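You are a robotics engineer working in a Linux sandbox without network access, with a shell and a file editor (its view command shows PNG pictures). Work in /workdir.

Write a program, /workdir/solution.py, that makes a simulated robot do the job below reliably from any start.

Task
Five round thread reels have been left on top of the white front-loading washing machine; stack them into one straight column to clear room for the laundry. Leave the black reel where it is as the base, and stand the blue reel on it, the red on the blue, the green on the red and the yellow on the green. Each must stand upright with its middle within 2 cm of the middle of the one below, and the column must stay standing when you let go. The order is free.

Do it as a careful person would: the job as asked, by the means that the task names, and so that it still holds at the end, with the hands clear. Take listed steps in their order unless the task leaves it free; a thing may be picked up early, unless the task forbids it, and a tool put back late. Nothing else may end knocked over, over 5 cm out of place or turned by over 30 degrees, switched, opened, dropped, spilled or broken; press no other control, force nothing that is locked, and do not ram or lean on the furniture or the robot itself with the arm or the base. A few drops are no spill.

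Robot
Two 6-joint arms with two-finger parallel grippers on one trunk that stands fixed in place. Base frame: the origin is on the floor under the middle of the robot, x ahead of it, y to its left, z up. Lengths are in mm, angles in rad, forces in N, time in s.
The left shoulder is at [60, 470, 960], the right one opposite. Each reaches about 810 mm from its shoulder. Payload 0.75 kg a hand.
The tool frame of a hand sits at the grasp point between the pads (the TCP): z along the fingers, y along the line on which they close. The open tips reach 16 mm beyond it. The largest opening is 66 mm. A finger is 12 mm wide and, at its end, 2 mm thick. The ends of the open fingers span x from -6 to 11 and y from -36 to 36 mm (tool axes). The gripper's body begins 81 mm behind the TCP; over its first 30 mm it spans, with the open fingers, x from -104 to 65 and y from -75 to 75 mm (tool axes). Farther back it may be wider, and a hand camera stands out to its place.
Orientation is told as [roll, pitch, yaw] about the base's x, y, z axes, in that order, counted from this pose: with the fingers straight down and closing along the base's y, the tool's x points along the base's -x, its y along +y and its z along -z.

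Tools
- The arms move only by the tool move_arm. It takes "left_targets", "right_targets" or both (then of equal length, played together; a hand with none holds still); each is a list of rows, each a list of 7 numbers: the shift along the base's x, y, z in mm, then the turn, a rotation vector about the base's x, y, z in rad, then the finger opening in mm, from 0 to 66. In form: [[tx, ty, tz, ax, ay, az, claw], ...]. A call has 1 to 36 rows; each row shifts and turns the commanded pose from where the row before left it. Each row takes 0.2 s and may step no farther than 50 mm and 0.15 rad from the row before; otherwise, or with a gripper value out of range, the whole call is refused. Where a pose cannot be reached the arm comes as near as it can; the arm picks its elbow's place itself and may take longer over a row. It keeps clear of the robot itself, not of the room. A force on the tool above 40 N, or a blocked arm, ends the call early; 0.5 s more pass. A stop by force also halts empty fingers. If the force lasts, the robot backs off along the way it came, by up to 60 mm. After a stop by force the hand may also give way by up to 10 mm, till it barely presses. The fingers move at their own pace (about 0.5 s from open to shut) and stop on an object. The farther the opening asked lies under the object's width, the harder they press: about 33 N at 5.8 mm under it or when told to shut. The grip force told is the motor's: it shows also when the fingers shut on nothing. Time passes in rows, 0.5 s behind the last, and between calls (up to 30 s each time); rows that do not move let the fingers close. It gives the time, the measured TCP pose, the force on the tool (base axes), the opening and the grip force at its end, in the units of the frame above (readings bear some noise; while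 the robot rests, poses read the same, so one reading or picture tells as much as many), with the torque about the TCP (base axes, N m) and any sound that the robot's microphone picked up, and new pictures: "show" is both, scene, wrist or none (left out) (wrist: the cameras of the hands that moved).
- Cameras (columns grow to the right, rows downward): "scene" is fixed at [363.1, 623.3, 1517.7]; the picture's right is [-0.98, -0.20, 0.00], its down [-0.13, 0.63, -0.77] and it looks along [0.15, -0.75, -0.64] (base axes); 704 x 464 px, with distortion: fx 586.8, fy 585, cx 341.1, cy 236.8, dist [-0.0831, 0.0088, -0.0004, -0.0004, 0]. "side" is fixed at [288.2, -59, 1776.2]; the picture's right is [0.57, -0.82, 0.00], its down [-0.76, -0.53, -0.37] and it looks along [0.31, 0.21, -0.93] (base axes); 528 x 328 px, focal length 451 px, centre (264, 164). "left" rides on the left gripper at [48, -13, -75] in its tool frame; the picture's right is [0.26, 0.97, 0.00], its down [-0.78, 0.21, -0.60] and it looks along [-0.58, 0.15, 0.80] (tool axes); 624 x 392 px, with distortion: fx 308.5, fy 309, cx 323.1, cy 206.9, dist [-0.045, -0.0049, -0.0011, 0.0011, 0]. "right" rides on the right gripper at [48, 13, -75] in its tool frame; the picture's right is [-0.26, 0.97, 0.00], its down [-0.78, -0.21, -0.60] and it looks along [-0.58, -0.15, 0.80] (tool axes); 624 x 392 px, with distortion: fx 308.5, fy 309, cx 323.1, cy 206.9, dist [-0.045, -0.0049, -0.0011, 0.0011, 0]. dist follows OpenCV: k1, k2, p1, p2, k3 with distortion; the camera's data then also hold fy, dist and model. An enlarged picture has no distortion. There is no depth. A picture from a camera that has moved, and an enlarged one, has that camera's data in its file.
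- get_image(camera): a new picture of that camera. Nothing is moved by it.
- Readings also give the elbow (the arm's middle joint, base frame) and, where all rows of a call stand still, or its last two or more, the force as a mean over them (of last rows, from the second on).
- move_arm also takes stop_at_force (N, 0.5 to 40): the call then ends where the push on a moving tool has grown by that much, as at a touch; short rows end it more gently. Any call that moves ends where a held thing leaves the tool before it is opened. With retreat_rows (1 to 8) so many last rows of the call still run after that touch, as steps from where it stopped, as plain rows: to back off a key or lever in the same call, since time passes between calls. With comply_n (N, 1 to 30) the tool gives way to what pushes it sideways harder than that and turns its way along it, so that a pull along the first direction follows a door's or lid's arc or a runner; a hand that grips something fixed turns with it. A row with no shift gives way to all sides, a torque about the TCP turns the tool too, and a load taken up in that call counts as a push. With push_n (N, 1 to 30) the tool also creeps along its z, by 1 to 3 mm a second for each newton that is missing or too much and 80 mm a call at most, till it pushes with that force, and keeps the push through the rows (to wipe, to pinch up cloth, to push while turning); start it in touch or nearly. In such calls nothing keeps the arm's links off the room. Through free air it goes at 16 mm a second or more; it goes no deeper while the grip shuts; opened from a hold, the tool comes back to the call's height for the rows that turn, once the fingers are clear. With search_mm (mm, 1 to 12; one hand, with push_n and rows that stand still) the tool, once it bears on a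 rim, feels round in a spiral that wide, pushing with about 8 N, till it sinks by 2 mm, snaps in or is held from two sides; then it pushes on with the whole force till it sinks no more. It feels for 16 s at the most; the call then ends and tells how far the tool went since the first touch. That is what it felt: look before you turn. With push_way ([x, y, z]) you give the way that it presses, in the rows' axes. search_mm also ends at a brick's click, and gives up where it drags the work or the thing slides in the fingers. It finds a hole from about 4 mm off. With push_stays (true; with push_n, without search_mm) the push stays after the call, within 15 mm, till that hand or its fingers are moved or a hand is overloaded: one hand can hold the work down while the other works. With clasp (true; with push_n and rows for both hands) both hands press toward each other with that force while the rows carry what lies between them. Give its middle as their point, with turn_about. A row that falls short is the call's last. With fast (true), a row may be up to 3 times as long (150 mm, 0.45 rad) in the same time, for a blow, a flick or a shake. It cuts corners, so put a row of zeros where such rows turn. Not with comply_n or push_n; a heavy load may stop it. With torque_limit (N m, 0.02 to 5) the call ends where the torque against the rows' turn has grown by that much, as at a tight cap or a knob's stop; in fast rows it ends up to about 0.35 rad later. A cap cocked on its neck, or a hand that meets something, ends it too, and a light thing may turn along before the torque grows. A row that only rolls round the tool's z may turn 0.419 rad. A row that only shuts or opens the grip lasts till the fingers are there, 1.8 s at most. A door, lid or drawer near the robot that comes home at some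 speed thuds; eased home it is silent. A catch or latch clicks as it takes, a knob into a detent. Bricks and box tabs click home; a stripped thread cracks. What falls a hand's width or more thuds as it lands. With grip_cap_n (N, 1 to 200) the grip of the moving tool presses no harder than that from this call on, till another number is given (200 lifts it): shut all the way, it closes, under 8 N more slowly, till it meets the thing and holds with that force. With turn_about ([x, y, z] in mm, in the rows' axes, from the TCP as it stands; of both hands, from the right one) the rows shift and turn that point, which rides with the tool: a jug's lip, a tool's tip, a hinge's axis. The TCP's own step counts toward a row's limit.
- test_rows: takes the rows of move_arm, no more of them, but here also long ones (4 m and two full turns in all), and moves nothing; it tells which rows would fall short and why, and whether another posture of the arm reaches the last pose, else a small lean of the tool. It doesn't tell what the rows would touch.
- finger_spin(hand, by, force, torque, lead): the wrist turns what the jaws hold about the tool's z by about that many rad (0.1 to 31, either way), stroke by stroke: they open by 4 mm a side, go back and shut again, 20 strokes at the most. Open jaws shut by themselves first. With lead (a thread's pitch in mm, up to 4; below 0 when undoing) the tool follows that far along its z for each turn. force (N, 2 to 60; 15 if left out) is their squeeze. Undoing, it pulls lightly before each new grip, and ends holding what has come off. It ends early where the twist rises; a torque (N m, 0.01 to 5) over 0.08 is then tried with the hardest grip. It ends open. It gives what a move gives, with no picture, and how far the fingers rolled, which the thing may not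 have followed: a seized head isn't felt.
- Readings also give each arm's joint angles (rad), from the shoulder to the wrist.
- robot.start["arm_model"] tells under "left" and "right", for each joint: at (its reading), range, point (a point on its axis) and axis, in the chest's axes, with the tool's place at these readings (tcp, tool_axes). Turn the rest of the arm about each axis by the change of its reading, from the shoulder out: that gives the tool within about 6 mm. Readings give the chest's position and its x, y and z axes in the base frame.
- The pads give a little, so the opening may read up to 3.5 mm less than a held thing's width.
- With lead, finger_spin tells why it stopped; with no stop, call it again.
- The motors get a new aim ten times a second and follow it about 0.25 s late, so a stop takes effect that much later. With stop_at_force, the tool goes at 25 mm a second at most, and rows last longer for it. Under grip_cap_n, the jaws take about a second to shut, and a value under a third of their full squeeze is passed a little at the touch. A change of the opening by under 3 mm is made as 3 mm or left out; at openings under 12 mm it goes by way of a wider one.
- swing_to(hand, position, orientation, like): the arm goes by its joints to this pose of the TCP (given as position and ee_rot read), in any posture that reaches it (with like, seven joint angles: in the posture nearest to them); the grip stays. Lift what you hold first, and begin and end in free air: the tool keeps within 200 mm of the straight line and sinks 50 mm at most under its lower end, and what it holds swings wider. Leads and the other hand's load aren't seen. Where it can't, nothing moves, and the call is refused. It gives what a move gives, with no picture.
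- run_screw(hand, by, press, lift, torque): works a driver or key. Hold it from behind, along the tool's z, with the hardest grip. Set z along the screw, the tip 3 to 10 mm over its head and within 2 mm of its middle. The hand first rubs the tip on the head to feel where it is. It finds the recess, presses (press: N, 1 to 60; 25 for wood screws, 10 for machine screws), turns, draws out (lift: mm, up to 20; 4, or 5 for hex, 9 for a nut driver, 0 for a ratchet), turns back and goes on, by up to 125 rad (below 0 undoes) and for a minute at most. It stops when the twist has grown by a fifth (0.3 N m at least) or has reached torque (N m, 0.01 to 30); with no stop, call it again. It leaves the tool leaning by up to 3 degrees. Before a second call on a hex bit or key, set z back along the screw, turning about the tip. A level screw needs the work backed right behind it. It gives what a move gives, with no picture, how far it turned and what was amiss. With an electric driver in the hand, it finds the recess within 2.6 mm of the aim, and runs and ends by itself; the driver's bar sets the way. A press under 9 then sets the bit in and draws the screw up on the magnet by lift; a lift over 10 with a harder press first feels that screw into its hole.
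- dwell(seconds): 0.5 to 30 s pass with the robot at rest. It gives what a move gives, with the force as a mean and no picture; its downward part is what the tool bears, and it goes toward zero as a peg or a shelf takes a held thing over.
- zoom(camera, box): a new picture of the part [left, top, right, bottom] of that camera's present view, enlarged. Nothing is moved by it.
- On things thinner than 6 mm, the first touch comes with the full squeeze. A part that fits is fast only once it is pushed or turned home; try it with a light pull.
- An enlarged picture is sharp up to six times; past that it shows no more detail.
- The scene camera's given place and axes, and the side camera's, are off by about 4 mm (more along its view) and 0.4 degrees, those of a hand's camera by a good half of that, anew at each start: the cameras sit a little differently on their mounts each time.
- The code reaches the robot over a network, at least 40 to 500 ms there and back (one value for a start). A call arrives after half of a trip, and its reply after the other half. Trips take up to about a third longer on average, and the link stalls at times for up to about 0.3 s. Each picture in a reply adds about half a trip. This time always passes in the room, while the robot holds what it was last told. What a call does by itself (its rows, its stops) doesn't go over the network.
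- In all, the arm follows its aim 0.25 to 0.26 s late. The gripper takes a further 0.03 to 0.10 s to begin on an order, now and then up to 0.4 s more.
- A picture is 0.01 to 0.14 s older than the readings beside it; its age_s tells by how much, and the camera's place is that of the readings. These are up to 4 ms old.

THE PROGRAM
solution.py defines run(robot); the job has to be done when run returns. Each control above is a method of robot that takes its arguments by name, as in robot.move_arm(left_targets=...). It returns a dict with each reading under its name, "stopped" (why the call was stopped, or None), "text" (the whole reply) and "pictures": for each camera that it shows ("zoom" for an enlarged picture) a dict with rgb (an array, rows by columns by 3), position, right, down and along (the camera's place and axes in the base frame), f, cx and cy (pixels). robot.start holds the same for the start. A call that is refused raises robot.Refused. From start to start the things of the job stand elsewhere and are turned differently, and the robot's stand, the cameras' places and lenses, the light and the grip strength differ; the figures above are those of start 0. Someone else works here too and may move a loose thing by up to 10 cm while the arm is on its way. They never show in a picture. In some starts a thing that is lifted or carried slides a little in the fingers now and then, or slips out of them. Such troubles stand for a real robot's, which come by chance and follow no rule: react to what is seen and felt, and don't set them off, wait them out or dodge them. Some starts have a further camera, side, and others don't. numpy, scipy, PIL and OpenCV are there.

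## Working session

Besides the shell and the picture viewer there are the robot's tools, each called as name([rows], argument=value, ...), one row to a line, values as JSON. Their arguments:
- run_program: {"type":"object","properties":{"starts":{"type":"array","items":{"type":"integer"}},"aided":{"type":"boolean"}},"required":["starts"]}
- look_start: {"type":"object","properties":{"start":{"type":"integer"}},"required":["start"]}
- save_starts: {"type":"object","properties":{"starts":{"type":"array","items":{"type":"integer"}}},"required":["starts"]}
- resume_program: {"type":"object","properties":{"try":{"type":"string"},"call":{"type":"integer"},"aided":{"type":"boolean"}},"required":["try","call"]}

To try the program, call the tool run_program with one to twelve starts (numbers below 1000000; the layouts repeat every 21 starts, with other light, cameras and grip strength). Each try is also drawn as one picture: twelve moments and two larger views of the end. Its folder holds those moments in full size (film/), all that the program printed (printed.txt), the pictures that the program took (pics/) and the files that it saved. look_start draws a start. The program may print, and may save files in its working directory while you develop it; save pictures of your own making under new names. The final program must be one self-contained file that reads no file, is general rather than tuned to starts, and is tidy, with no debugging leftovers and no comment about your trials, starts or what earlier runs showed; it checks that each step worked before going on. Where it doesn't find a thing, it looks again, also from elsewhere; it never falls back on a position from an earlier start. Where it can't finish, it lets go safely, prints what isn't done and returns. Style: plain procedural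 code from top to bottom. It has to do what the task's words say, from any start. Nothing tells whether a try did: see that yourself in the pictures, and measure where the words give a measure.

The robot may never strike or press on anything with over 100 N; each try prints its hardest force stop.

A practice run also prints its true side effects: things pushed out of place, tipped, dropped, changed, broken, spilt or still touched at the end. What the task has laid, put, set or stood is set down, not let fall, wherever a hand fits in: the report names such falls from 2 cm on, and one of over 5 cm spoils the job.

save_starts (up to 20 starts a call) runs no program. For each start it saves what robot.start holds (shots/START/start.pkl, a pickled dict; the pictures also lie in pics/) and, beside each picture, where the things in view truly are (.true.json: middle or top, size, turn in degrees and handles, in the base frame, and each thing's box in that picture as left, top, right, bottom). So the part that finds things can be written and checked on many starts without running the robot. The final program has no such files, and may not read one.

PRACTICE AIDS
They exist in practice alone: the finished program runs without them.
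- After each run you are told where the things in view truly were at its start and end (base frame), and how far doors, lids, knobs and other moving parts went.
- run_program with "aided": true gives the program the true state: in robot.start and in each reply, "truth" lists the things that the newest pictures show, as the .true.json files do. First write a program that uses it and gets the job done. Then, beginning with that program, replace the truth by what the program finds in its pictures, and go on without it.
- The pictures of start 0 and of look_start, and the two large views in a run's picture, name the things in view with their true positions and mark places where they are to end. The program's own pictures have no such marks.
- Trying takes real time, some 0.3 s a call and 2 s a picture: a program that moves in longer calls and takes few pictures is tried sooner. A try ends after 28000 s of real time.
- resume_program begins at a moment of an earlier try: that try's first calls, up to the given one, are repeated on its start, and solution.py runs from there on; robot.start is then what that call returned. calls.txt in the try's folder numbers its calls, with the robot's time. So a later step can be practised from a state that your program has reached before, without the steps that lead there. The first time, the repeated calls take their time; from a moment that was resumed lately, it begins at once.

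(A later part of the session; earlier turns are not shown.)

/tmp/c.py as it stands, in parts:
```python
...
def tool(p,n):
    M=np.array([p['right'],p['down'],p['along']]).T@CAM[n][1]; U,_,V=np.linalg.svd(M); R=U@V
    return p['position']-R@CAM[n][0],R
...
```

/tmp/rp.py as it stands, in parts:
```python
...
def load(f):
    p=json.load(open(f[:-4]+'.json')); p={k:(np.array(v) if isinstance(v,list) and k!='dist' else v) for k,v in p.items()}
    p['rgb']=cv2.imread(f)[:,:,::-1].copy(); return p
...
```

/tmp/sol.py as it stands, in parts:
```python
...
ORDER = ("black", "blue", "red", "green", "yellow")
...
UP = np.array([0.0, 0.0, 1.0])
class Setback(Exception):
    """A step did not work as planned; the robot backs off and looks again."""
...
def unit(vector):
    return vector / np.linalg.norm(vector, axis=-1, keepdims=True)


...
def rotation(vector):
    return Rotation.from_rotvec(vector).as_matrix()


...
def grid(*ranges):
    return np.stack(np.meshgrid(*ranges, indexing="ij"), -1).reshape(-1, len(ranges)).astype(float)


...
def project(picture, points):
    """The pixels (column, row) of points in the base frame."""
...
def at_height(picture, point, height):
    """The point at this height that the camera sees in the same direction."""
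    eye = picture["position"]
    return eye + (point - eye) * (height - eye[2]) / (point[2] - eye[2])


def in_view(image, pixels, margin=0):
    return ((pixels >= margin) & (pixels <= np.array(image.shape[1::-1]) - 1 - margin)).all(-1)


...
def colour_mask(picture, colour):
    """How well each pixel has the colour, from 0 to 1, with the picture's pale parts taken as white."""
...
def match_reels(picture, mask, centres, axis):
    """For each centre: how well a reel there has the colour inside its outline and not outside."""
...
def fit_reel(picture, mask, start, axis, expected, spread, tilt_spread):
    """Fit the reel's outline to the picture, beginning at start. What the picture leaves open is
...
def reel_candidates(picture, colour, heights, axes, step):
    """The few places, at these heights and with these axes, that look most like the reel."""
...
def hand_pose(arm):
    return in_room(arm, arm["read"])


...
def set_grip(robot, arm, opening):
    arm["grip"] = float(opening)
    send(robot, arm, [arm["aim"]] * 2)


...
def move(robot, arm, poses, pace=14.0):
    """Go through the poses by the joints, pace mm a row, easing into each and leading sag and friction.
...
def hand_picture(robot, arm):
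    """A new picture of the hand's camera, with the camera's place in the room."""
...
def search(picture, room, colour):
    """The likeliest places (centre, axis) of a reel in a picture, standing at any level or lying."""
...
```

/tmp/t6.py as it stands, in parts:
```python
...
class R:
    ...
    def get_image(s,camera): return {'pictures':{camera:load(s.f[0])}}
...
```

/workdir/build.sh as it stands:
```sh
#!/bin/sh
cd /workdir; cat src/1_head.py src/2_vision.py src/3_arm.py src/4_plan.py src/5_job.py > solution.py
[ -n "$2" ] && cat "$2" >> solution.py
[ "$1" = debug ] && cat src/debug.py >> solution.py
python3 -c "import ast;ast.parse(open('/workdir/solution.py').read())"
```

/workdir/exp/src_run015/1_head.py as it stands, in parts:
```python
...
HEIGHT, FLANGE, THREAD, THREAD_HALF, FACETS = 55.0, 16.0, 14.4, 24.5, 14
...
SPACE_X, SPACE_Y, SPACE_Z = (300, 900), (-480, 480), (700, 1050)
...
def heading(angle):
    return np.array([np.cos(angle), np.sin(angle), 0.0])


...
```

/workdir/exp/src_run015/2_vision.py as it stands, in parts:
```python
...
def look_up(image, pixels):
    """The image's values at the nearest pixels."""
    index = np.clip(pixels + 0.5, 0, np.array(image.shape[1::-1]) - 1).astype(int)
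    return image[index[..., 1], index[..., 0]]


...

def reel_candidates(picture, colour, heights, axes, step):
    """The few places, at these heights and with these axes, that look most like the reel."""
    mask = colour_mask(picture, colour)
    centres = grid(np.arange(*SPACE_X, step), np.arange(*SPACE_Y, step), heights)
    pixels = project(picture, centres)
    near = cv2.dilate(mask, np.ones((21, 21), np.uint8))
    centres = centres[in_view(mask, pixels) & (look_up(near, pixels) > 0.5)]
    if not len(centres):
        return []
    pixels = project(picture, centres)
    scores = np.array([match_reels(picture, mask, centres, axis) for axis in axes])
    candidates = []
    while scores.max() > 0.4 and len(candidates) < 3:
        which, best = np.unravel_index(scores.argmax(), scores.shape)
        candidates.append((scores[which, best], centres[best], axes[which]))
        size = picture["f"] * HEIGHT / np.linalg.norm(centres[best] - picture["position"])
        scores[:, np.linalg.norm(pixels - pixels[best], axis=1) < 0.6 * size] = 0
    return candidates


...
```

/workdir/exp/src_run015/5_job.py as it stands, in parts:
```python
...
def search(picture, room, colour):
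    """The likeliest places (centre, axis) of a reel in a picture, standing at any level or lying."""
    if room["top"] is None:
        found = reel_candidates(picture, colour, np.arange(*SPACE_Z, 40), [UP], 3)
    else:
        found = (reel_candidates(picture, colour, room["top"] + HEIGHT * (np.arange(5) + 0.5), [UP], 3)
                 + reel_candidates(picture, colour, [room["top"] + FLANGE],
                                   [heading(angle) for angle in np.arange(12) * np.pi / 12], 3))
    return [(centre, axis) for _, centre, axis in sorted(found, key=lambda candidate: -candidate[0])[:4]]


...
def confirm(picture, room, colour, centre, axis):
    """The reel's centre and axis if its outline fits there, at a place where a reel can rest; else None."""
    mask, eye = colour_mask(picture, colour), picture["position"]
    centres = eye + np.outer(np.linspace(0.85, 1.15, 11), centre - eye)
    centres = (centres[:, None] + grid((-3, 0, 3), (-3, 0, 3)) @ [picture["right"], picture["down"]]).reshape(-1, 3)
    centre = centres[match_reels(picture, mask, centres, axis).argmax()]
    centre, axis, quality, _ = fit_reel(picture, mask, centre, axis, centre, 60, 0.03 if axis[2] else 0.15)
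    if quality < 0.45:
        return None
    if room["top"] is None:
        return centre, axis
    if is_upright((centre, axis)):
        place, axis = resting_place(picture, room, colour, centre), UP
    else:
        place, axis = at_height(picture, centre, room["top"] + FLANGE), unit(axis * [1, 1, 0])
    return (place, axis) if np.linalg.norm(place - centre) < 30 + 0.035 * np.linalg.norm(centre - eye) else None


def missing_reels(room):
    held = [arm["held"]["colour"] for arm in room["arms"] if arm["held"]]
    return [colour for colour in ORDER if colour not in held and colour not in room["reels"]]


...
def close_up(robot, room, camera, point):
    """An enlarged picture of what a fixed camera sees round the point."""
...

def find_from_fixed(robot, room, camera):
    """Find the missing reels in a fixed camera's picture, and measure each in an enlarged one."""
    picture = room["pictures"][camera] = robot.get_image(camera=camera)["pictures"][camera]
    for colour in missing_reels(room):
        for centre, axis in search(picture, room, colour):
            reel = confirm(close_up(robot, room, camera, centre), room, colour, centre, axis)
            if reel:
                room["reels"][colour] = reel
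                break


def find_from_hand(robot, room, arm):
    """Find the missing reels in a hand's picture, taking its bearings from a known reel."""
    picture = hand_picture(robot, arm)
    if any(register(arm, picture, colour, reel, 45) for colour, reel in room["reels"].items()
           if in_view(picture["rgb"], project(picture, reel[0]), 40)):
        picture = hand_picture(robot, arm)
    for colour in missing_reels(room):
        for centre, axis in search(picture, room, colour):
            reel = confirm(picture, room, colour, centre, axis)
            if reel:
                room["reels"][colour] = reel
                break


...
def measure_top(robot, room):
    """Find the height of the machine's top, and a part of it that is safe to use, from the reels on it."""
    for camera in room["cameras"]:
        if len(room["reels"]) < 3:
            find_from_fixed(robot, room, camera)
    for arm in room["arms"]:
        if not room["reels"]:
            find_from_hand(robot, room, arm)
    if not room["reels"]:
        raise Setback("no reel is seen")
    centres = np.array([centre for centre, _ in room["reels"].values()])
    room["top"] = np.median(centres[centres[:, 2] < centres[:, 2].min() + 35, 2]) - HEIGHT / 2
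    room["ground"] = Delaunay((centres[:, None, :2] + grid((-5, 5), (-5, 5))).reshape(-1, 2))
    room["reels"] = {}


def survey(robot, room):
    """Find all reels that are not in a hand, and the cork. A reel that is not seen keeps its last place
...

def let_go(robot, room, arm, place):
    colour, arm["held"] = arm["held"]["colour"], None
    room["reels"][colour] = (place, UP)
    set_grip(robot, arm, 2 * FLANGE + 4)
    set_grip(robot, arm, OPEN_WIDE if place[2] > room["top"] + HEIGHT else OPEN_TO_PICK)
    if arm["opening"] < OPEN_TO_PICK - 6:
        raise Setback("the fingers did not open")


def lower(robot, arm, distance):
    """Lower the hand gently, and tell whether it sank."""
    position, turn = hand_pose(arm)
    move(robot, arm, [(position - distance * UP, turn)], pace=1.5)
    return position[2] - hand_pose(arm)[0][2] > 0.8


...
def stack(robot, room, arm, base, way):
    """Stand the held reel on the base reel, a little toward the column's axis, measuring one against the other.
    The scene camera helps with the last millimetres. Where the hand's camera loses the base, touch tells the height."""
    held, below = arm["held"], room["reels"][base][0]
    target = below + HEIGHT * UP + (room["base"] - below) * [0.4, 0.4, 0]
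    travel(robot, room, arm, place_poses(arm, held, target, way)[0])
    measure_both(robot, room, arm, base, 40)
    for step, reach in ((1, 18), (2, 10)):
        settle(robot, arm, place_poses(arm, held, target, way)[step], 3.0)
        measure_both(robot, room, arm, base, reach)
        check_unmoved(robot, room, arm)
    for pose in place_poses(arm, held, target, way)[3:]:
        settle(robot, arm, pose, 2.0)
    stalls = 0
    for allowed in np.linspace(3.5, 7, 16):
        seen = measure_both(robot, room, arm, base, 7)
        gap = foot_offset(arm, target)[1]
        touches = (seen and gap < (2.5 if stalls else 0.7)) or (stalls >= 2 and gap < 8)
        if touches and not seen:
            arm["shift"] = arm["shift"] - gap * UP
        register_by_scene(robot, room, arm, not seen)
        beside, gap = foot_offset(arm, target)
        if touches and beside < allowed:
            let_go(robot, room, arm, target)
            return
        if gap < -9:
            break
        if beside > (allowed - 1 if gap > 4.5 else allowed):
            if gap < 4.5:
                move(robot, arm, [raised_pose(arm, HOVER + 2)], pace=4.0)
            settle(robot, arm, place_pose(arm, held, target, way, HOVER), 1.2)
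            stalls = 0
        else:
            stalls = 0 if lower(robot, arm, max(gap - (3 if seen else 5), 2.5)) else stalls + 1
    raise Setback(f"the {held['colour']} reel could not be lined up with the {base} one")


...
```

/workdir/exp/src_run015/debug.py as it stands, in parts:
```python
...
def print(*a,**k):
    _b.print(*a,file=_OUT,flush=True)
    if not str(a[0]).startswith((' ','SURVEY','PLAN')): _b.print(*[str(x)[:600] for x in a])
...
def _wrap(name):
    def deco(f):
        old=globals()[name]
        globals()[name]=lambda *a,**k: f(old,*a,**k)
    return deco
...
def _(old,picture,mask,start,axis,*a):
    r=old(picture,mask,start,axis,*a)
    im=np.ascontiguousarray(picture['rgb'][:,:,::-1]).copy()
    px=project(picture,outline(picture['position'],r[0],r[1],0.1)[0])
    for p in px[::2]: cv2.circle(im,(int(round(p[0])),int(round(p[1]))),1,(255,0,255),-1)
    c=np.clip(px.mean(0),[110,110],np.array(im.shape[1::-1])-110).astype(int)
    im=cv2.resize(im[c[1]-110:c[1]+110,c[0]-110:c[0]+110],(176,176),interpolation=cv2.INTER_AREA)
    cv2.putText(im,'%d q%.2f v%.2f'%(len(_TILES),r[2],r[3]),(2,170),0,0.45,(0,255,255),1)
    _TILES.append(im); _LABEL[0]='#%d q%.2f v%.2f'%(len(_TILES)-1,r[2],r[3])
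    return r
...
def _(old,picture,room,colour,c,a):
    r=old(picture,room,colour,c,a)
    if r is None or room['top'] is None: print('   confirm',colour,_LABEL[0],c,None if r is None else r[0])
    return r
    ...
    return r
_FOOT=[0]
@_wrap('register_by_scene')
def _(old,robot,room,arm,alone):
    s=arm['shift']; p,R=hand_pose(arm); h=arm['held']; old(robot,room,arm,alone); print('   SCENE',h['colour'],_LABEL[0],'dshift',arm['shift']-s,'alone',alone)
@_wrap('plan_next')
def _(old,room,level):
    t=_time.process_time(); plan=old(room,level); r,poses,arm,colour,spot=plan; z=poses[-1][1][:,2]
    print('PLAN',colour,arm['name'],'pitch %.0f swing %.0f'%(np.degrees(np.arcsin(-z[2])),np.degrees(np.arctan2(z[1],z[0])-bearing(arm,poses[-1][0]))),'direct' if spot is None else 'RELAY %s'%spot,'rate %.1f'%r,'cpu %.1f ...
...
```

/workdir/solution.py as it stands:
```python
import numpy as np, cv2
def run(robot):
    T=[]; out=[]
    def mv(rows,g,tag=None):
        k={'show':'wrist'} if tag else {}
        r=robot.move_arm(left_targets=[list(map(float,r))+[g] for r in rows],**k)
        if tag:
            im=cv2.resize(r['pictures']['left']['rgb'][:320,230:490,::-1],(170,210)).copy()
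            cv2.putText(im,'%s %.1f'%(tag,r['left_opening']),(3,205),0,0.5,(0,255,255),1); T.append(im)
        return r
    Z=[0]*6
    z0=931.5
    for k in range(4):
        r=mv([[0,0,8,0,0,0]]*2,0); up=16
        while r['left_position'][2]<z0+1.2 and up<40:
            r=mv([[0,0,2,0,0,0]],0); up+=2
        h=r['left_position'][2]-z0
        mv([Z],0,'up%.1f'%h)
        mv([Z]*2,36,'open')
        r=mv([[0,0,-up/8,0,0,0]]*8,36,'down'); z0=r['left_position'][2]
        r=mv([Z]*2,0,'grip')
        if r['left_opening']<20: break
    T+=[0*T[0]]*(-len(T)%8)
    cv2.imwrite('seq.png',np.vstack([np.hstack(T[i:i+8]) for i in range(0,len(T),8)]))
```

save_starts(starts=[60,61,62,63,64,65,66,67,68,69,70,71,72,73,74,75,76,77,78,79])

```text
shots/60: start.pkl, pics/000_scene.true.json, pics/000_right.true.json, pics/000_left.true.json, pics/000_side.true.json
shots/61: start.pkl, pics/000_scene.true.json, pics/000_right.true.json, pics/000_left.true.json, pics/000_side.true.json
shots/62: start.pkl, pics/000_scene.true.json, pics/000_right.true.json, pics/000_left.true.json, pics/000_side.true.json
shots/63: start.pkl, pics/000_scene.true.json, pics/000_right.true.json, pics/000_left.true.json, pics/000_side.true.json
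shots/64: start.pkl, pics/000_scene.true.json, pics/000_right.true.json, pics/000_left.true.json, pics/000_side.true.json
shots/65: start.pkl, pics/000_scene.true.json, pics/000_right.true.json, pics/000_left.true.json, pics/000_side.true.json
shots/66: start.pkl, pics/000_scene.true.json, pics/000_right.true.json, pics/000_left.true.json, pics/000_side.true.json
shots/67: start.pkl, pics/000_scene.true.json, pics/000_right.true.json, pics/000_left.true.json, pics/000_side.true.json
shots/68: start.pkl, pics/000_scene.true.json, pics/000_right.true.json, pics/000_left.true.json, pics/000_side.true.json
shots/69: start.pkl, pics/000_scene.true.json, pics/000_right.true.json, pics/000_left.true.json, pics/000_side.true.json
shots/70: start.pkl, pics/000_scene.true.json, pics/000_right.true.json, pics/000_left.true.json, pics/000_side.true.json
shots/71: start.pkl, pics/000_scene.true.json, pics/000_right.true.json, pics/000_left.true.json, pics/000_side.true.json
shots/72: start.pkl, pics/000_scene.true.json, pics/000_right.true.json, pics/000_left.true.json, pics/000_side.true.json
shots/73: start.pkl, pics/000_scene.true.json, pics/000_right.true.json, pics/000_left.true.json, pics/000_side.true.json
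shots/74: start.pkl, pics/000_scene.true.json, pics/000_right.true.json, pics/000_left.true.json, pics/000_side.true.json
shots/75: start.pkl, pics/000_scene.true.json, pics/000_right.true.json, pics/000_left.true.json, pics/000_side.true.json
shots/76: start.pkl, pics/000_scene.true.json, pics/000_right.true.json, pics/000_left.true.json, pics/000_side.true.json
shots/77: start.pkl, pics/000_scene.true.json, pics/000_right.true.json, pics/000_left.true.json, pics/000_side.true.json
shots/78: start.pkl, pics/000_scene.true.json, pics/000_right.true.json, pics/000_left.true.json, pics/000_side.true.json
shots/79: start.pkl, pics/000_scene.true.json, pics/000_right.true.json, pics/000_left.true.json, pics/000_side.true.json
```

```bash
cd /workdir && ./build.sh && cp solution.py /tmp/sol.py && cat > /tmp/rank.py <<'E'
import sys,pickle,json,glob,os
from multiprocessing import Pool
exec(open(sys.argv[1]).read())
def job(s):
    st=pickle.load(open(f'shots/{s}/start.pkl','rb')); out=[]
    T=[t['centre'] for t in json.load(open(f'shots/{s}/pics/000_scene.true.json'))['things'] if t['name']=='thread reel']
    if len(T)<5: return [(s,'few',len(T),0,0)]
    for cam in ('scene','side'):
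        if cam not in st['pictures']: out.append((s,cam,'NONE',0,0)); continue
        p=st['pictures'][cam]
        for col,c in zip(('blue','black','red','green','yellow'),T):
            c=np.array(c)
            if not in_view(p['rgb'],project(p,c),5): continue
            r=[]
            for top in (None,852.):
                C=list(search(p,{'top':top,'last':{}},col))
                d=[np.linalg.norm(np.cross(x-c,unit(c-p['position']))) for x,_ in C]
                r.append(next((i for i,v in enumerate(d) if v<24),9))
            out.append((s,cam,col,*r))
    return out
if __name__=='__main__':
    R=sum(Pool(os.cpu_count()).map(job,range(80)),[])
    print([r for r in R if r[1]=='few' or r[2]=='NONE'])
    for cam in ('scene','side'):
        for col in ORDER:
            X=[r for r in R if r[1]==cam and r[2]==col]
            print(cam,col,len(X),'first-survey',np.bincount([r[3] for r in X],minlength=10)[[0,1,2,3,4,5,9]],'with top',np.bincount([r[4] for r in X],minlength=10)[[0,1,2,3,4,5,9]],[r[0] for r in X if r[4]>2][:12])
E
time python3 /tmp/rank.py /tmp/sol.py
```

```text
[]
scene black 80 first-survey [77  1  0  0  0  0  2] with top [76  0  0  0  0  0  4] [40, 47, 58, 64]
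scene blue 80 first-survey [79  1  0  0  0  0  0] with top [79  0  1  0  0  0  0] []
scene red 80 first-survey [78  1  1  0  0  0  0] with top [76  1  1  0  0  0  2] [64, 78]
scene green 80 first-survey [79  1  0  0  0  0  0] with top [76  3  0  0  0  0  1] [46]
scene yellow 80 first-survey [80  0  0  0  0  0  0] with top [80  0  0  0  0  0  0] []
side black 80 first-survey [34  6  4  0  0  0 36] with top [16  8  3  1  0  0 52] [0, 1, 2, 3, 4, 6, 7, 8, 11, 12, 14, 18]
side blue 80 first-survey [23  5  1  0  0  0 51] with top [17  3  2  0  0  0 58] [2, 4, 6, 8, 12, 13, 14, 18, 19, 20, 21, 22]
side red 80 first-survey [51  6  3  0  0  0 20] with top [46  2  4  2  0  0 26] [1, 3, 12, 20, 23, 24, 28, 31, 32, 38, 39, 42]
side green 80 first-survey [25  3  1  0  0  0 51] with top [13  2  3  2  0  0 60] [2, 3, 4, 8, 9, 10, 12, 13, 14, 15, 17, 18]
side yellow 80 first-survey [68  2  1  0  0  0  9] with top [64  4  1  0  0  0 11] [3, 20, 23, 31, 32, 38, 39, 45, 52, 58, 63]
real	6m55.009s
user	11m33.414s
sys	0m56.498s
```

```bash
cd /workdir && cat > /tmp/miss.py <<'E'
import sys,pickle,json
exec(open(sys.argv[1]).read())
np.set_printoptions(suppress=True,precision=2)
ims=[]
for s,col in ((40,'black'),(47,'black'),(58,'black'),(64,'black'),(64,'red'),(78,'red'),(46,'green')):
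    p=pickle.load(open(f'shots/{s}/start.pkl','rb'))['pictures']['scene']
    T=[t['centre'] for t in json.load(open(f'shots/{s}/pics/000_scene.true.json'))['things'] if t['name']=='thread reel']
    c=np.array(T[('blue','black','red','green','yellow').index(col)]); u=project(p,c).astype(int); m=colour_mask(p,col)
    cs=c+grid(np.arange(-20,21,2),np.arange(-20,21,2),[0]); sc=match_reels(p,m,cs,UP)
    print(s,col,'true score %.2f'%sc.max(),'dist %.0f'%np.linalg.norm(c-p['position']),[(round(a,2),b.astype(int).tolist()) for a,b,_ in reel_candidates(p,col,[879.],[UP],3)])
    crop=lambda im: cv2.resize(cv2.getRectSubPix(im,(60,60),tuple(map(float,u))),(200,200),interpolation=cv2.INTER_NEAREST)
    ims.append(np.vstack([crop(p['rgb'][:,:,::-1].copy()),crop(np.dstack([(m*255).astype(np.uint8)]*3))]))
cv2.imwrite('/tmp/a.png',np.hstack(ims))
E
python3 /tmp/miss.py /tmp/sol.py
```

```text
40 black true score 0.36 dist 1375 [(np.float64(0.68), [879, 468, 879]), (np.float64(0.67), [306, 129, 879]), (np.float64(0.63), [429, 69, 879])]
47 black true score 0.60 dist 909 [(np.float64(0.8), [813, 375, 879]), (np.float64(0.6), [357, -162, 879]), (np.float64(0.6), [531, 468, 879])]
58 black true score 0.44 dist 820 [(np.float64(0.75), [849, 396, 879]), (np.float64(0.65), [885, 234, 879]), (np.float64(0.56), [795, 237, 879])]
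64 black true score 0.57 dist 932 [(np.float64(0.74), [846, 456, 879]), (np.float64(0.56), [609, 45, 879]), (np.float64(0.55), [300, 63, 879])]
64 red true score 0.53 dist 897 [(np.float64(0.64), [489, 390, 879]), (np.float64(0.49), [486, 348, 879]), (np.float64(0.47), [564, -63, 879])]
78 red true score 0.59 dist 896 [(np.float64(0.62), [519, 321, 879]), (np.float64(0.6), [513, 363, 879]), (np.float64(0.52), [531, -231, 879])]
46 green true score 0.49 dist 809 [(np.float64(0.65), [888, -360, 879]), (np.float64(0.45), [585, 138, 879])]
```

View /tmp/a.png

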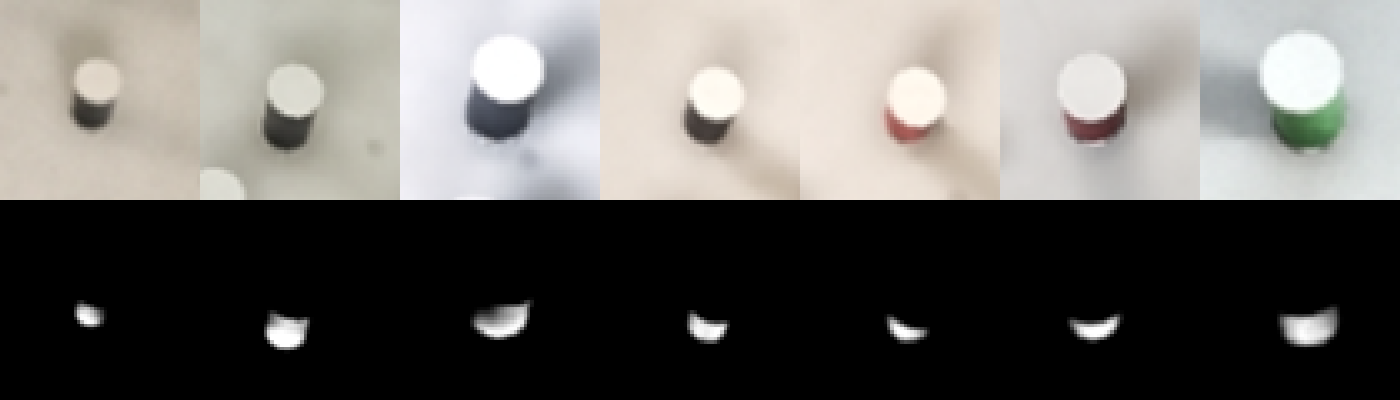

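```bash
cd /workdir && python3 - <<'E'
import re
def sub(f,a,b):
    s=open(f).read(); assert s.count(a)==1,(f,a,s.count(a)); open(f,'w').write(s.replace(a,b))
V='src/2_vision.py' if 'def reel_candidates' in open('src/2_vision.py').read() else 'src/1_head.py'
sub(V,'''def reel_candidates(picture, colour, heights, axes, step):
    """The few places, at these heights and with these axes, that look most like the reel."""
    mask = colour_mask(picture, colour)
    centres = grid(np.arange(*SPACE_X, step), np.arange(*SPACE_Y, step), heights)
''','''def whiteness(picture, white, centres, axis):
    """For each centre: how white the nearer flange of a reel there looks, and what lies round the reel."""
    eye = picture["position"]
    flange = centres + np.outer(np.sign((eye - centres) @ axis), HEIGHT / 2 * axis)
    ring = np.array([np.cos(a) * picture["right"] + np.sin(a) * picture["down"] for a in np.arange(12) * np.pi / 6])
    around = np.concatenate([centres[:, None] + radius * ring for radius in (34, 46)], axis=1)
    return (0.6 + 0.4 * look_up(white, project(picture, flange))) * look_up(white, project(picture, around)).mean(1)


def reel_candidates(picture, colour, heights, axes):
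    """The few places, at these heights and with these axes, that look most like the reel on the white top."""
    mask, white = colour_mask(picture, colour), colour_mask(picture, "white")
    centres = grid(np.arange(*SPACE_X, 3), np.arange(*SPACE_Y, 3), heights)
''')
sub(V,'''    candidates = []
    while scores.max() > 0.4 and len(candidates) < 3:''','''    for row, axis in zip(scores, axes):
        row[row > 0] *= 0.25 + 0.75 * whiteness(picture, white, centres[row > 0], axis) ** 2
    candidates = []
    while scores.max() > 0.17 and len(candidates) < 3:''')
J='src/5_job.py'
sub(J,'''    """The likeliest places (centre, axis) of a reel in a picture, standing at any level or lying."""
    if room["top"] is None:
        found = reel_candidates(picture, colour, np.arange(*SPACE_Z, 40), [UP], 3)
    else:
        found = (reel_candidates(picture, colour, room["top"] + HEIGHT * (np.arange(5) + 0.5), [UP], 3)
                 + reel_candidates(picture, colour, [room["top"] + FLANGE],
                                   [heading(angle) for angle in np.arange(12) * np.pi / 12], 3))
    return [(centre, axis) for _, centre, axis in sorted(found, key=lambda candidate: -candidate[0])[:4]]
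''','''    """The likeliest places (centre, axis) of a reel in a picture, standing at any level or lying."""
    if room["top"] is None:
        found = reel_candidates(picture, colour, np.arange(*SPACE_Z, 40), [UP])
    else:
        found = (reel_candidates(picture, colour, room["top"] + HEIGHT * (np.arange(5) + 0.5), [UP])
                 + reel_candidates(picture, colour, [room["top"] + FLANGE],
                                   [heading(angle) for angle in np.arange(12) * np.pi / 12]))
    return [(centre, axis) for _, centre, axis in sorted(found, key=lambda candidate: -candidate[0])[:5]]
''')
E
./build.sh && cp solution.py /tmp/sol.py && sed -i "s/for cam in ('scene','side'):\n        if cam not/X/" /tmp/rank.py && sed "s/for cam in ('scene','side'):/for cam in sys.argv[2:]:/" /tmp/rank.py > /tmp/rank2.py && time python3 /tmp/rank2.py /tmp/sol.py scene side
```

```text
[]
scene black 80 first-survey [79  1  0  0  0  0  0] with top [78  0  0  0  1  0  1] [40, 58]
scene blue 80 first-survey [80  0  0  0  0  0  0] with top [78  1  1  0  0  0  0] []
scene red 80 first-survey [80  0  0  0  0  0  0] with top [80  0  0  0  0  0  0] []
scene green 80 first-survey [80  0  0  0  0  0  0] with top [78  2  0  0  0  0  0] []
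scene yellow 80 first-survey [80  0  0  0  0  0  0] with top [80  0  0  0  0  0  0] []
side black 80 first-survey [53  2  4  0  0  0 21] with top [43  6  3  0  0  0 28] [1, 3, 4, 7, 12, 14, 20, 22, 23, 24, 31, 32]
side blue 80 first-survey [36  2  1  0  0  0 41] with top [33  4  1  0  0  0 42] [2, 12, 13, 14, 18, 21, 22, 23, 25, 28, 30, 32]
side red 80 first-survey [63  0  1  0  0  0 16] with top [59  4  0  0  0  0 17] [3, 20, 24, 31, 32, 38, 39, 42, 45, 46, 52, 61]
side green 80 first-survey [41  1  0  0  0  0 38] with top [36  0  0  0  0  0 44] [4, 12, 13, 14, 15, 18, 20, 22, 23, 25, 26, 27]
side yellow 80 first-survey [72  3  0  0  0  0  5] with top [72  1  1  0  0  0  6] [3, 20, 31, 38, 39, 63]
real	6m37.308s
user	11m34.364s
sys	0m56.352s
```

```bash
cd /workdir && python3 - <<'E'
def sub(f,a,b):
    s=open(f).read(); assert s.count(a)==1,(f,a,s.count(a)); open(f,'w').write(s.replace(a,b))
J='src/5_job.py'
sub(J,'''    """The likeliest places (centre, axis) of a reel in a picture, standing at any level or lying."""
    if room["top"] is None:''','''    """The likeliest places of a reel in a picture, as (credit, centre, axis): where it last was,
    then where it seems to stand, at any level, or to lie."""
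    last = room["last"].get(colour)
    if last and in_view(picture["rgb"], project(picture, last[0])):
        yield 0.1, *last
    if room["top"] is None:''')
sub(J,'''    return [(centre, axis) for _, centre, axis in sorted(found, key=lambda candidate: -candidate[0])[:5]]
''','''    for _, centre, axis in sorted(found, key=lambda candidate: -candidate[0])[:5]:
        yield 0.0, centre, axis
''')
sub(J,'''    """The reel's centre and axis if its outline fits there, at a place where a reel can rest; else None."""''',
'''    """How well the reel's outline fits about there, and its centre and axis. Its size has to suit a place of rest."""''')
sub(J,'''    if quality < 0.45:
        return None
    if room["top"] is None:
        return centre, axis
''','''    if room["top"] is None:
        return quality, (centre, axis)
''')
sub(J,'''    return (place, axis) if np.linalg.norm(place - centre) < 30 + 0.035 * np.linalg.norm(centre - eye) else None
''','''    return quality * (np.linalg.norm(place - centre) < 30 + 0.035 * np.linalg.norm(centre - eye)), (place, axis)
''')
sub(J,'''def find_from_fixed(robot, room, camera):
    """Find the missing reels in a fixed camera's picture, and measure each in an enlarged one."""
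    picture = room["pictures"][camera] = robot.get_image(camera=camera)["pictures"][camera]
    for colour in missing_reels(room):
        for centre, axis in search(picture, room, colour):
            reel = confirm(close_up(robot, room, camera, centre), room, colour, centre, axis)
            if reel:
                room["reels"][colour] = reel
                break
''','''def find_missing(robot, room, picture, fixed_camera=None):
    """Note the missing reels where their outlines fit best. A fixed camera measures each in an enlarged picture."""
    for colour in missing_reels(room):
        best = (0.5, None)
        for credit, centre, axis in search(picture, room, colour):
            view = close_up(robot, room, fixed_camera, centre) if fixed_camera else picture
            quality, reel = confirm(view, room, colour, centre, axis)
            best = max(best, (quality + credit, reel), key=lambda fit: fit[0])
            if best[0] > 0.75:
                break
        if best[1]:
            room["reels"][colour] = best[1]


def find_from_fixed(robot, room, camera):
    room["pictures"][camera] = robot.get_image(camera=camera)["pictures"][camera]
    find_missing(robot, room, room["pictures"][camera], camera)
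''')
sub(J,'''        picture = hand_picture(robot, arm)
    for colour in missing_reels(room):
        for centre, axis in search(picture, room, colour):
            reel = confirm(picture, room, colour, centre, axis)
            if reel:
                room["reels"][colour] = reel
                break
''','''        picture = hand_picture(robot, arm)
    find_missing(robot, room, picture)
''')
sub(J,'''    room["reels"] = {}


def survey''','''    room["reels"] = {colour: (at_height(room["pictures"]["scene"], centre, room["top"] + HEIGHT / 2), UP)
                     for colour, (centre, _) in room["reels"].items() if centre[2] < room["top"] + HEIGHT + 10}


def survey''')
sub(J,'''def let_go(robot, room, arm, place):
    colour, arm["held"] = arm["held"]["colour"], None
    room["reels"][colour] = (place, UP)
    set_grip(robot, arm, 2 * FLANGE + 4)
    set_grip(''','''def let_go(robot, room, arm, place):
    """Open the fingers a little, and wide if the reel then stands by itself. One that leans on them is gripped again."""
    held, arm["held"] = arm["held"], None
    set_grip(robot, arm, 2 * FLANGE + 4)
    picture, (position, turn) = hand_picture(robot, arm), hand_pose(arm)
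    centre = position + turn @ held["centre"]
    _, axis, quality, _ = fit_reel(picture, colour_mask(picture, held["colour"]), centre, UP, centre, 8, 0.2)
    if quality > 0.5 and np.hypot(*axis[:2]) > 0.13 and held["tries"] < 3:
        arm["held"] = held
        set_grip(robot, arm, 0)
        raise Setback(f"the {held['colour']} reel did not stand by itself")
    room["reels"][held["colour"]] = (place, UP)
    set_grip(''')
sub(J,'''    """Lower the hand gently, and tell whether it sank."""
    position, turn = hand_pose(arm)
    move(robot, arm, [(position - distance * UP, turn)], pace=1.5)
    return position[2] - hand_pose(arm)[0][2] > 0.8
''','''    """Lower the hand gently, and tell whether it sank. Where the forearm slopes upward, the hand goes
    a little outward, so that the shoulder, which rises only in jerks, need not rise."""
    (position, turn), (waist, shoulder, elbow) = hand_pose(arm), arm["joints"][:3]
    outward = max(np.tan(shoulder - elbow + 0.03), 0) * heading(waist)
    move(robot, arm, [(position + distance * (outward - UP), turn)], pace=1.5)
    return position[2] - hand_pose(arm)[0][2] > min(0.8, 0.4 * distance)
''')
sub(J,'''    """Stand the held reel on the base reel, a little toward the column's axis, measuring one against the other.
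    The scene camera helps with the last millimetres. Where the hand's camera loses the base, touch tells the height."""''',
'''    """Stand the held reel on the base reel, a little toward the column's axis, measuring one against the other.
    The scene camera helps with the last millimetres. The reel is let go just short of touching, as a gripped reel
    can push the light base aside. Where the hand's camera loses the base, touch tells the height."""''')
sub(J,'''        touches = (seen and gap < (2.5 if stalls else 0.7)) or (stalls >= 2 and gap < 8)
        if touches and not seen:''','''        down = (seen and gap < (3.0 if stalls else 2.2)) or (stalls >= 2 and gap < 8)
        if down and not seen:''')
sub(J,'''        if touches and beside < allowed:''','''        if down and beside < allowed:''')
sub(J,'''            stalls = 0 if lower(robot, arm, max(gap - (3 if seen else 5), 2.5)) else stalls + 1
''','''            step = max(gap - 4, np.clip(gap - 1.3, 1, 2.5)) if seen else max(gap - 5, 2.5)
            stalls = 0 if lower(robot, arm, step) else stalls + 1
''')
D='src/debug.py'
sub(D,'''    if r is None or room['top'] is None: print('   confirm',colour,_LABEL[0],c,None if r is None else r[0])''',
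'''    if r[0]<0.7 or room['top'] is None: print('   confirm',colour,_LABEL[0],'%.2f'%r[0],c,r[1][0])''')
sub(D,'''_FOOT=[0]
''','''_FOOT=[0]
@_wrap('let_go')
def _(old,robot,room,arm,place):
    try: old(robot,room,arm,place)
    finally: print('   LETGO',_LABEL[0],'lean %.1f'%np.degrees(np.hypot(*_FIT[0][1][:2])),'off',_FIT[0][0]-place)
_FIT=[None]
''')
sub(D,'''    r=old(picture,mask,start,axis,*a)
''','''    r=_FIT[0]=old(picture,mask,start,axis,*a)
''')
E
./build.sh && cp solution.py /tmp/sol.py && python3 --version && cat > /tmp/lg.py <<'E'
import sys; sys.argv=['x']
exec(open('/tmp/c.py').read().split("def pairs")[0])
tilt=rotation(np.radians([1.4,-0.6,0]))
for f in sorted(glob.glob('runs/016_start38/pics/*_left.png')+glob.glob('runs/017_start38/pics/*_left.png')+glob.glob('runs/020_start38/pics/*_left.png')+glob.glob('runs/024_start38/pics/*_left.png')):
    if '/000_' in f: continue
    p=load(f); pos,R=tool(p,'left'); c=pos+R@[2.0,0.3,-2.6]; up=tilt.T@UP
    cc,a,q,v=fit_reel(p,colour_mask(p,'blue'),c,up,c,8,0.2)
    print(f[5:8],f[-12:-9],'q %.2f lean %.1f'%(q,np.degrees(np.arccos(a@up))),cc-c,end=' | ')
E
python3 /tmp/lg.py
```

```text
Python 3.13.15
016 064 q 0.85 lean 0.0 [-1.5  0.9 -0.1] | 016 067 q 0.85 lean 10.1 [-1.6 -3.7 -1.4] | 016 070 q 0.18 lean 7.3 [-7.4 -6.6  1.6] | 017 065 q 0.85 lean 0.1 [-1.5  0.9 -0.1] | 017 069 q 0.84 lean 0.1 [-1.5  0.9 -0.1] | 017 072 q 0.84 lean 0.1 [-1.5  0.9 -0.1] | 017 075 q 0.86 lean 0.6 [-1.7  1.3 -0. ] | 017 079 q 0.82 lean 0.5 [-3.   1.5 -0.1] | 017 082 q 0.84 lean 1.3 [-3.   1.3 -0. ] | 017 085 q 0.90 lean 0.9 [-3.2  1.3  0.3] | 017 089 q 0.81 lean 1.4 [-3.3  1.2  0.5] | 020 065 q 0.88 lean 0.2 [-1.6  0.9 -0.1] | 020 066 q 0.82 lean 7.5 [-1.7 -0.6  0.4] | 020 067 q 0.84 lean 9.5 [-2.3 -1.6 -0.2] | 020 069 q 0.91 lean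 11.3 [-2.3 -2.6 -0.1] | 020 070 q 0.90 lean 12.9 [-2.5 -3.5  0. ] | 020 071 q 0.89 lean 17.3 [-2.6 -5.7 -0.4] | 024 067 q 0.77 lean 1.8 [-2.6  1.3 -0.2] | 024 068 q 0.51 lean 1.0 [-3.1  1.6  2.6] | 024 069 q 0.88 lean 0.6 [-2.8  2.  -2.4] | 024 071 q 0.85 lean 0.4 [-2.6  1.5 -1.4] | 024 075 q 0.89 lean 1.0 [-2.7  1.5 -1.3] | 024 076 q 0.57 lean 0.6 [-3.9  2.7  2.8] | 024 078 q 0.86 lean 1.2 [-4.   3.4  1.2] | 024 079 q 0.80 lean 2.4 [-5.   2.   2.1] | 024 081 q 0.80 lean 3.0 [-5.   1.9  2.2] | 024 083 q 0.96 lean 0.6 [-4.7  3.4 -3.6] | 024 084 q 0.91 lean 0.6 [-5.7  4.4 -1. ] | 024 085 q 0.93 lean 1.0 [-6.6  3.2 -0.6] | 024 088 q 0.92 lean 1.2 [-6.7  3.2 -0.5] | 024 089 q 0.35 lean 8.4 [-11.    0.    1.4] | 024 090 q 0.83 lean 16.3 [-14.2   1.9  -1.3] | 024 091 q 0.83 lean 14.9 [-13.6   5.6   0.7] | 
```

```bash
cd /workdir && ./build.sh debug
```

```text
(no output)
```

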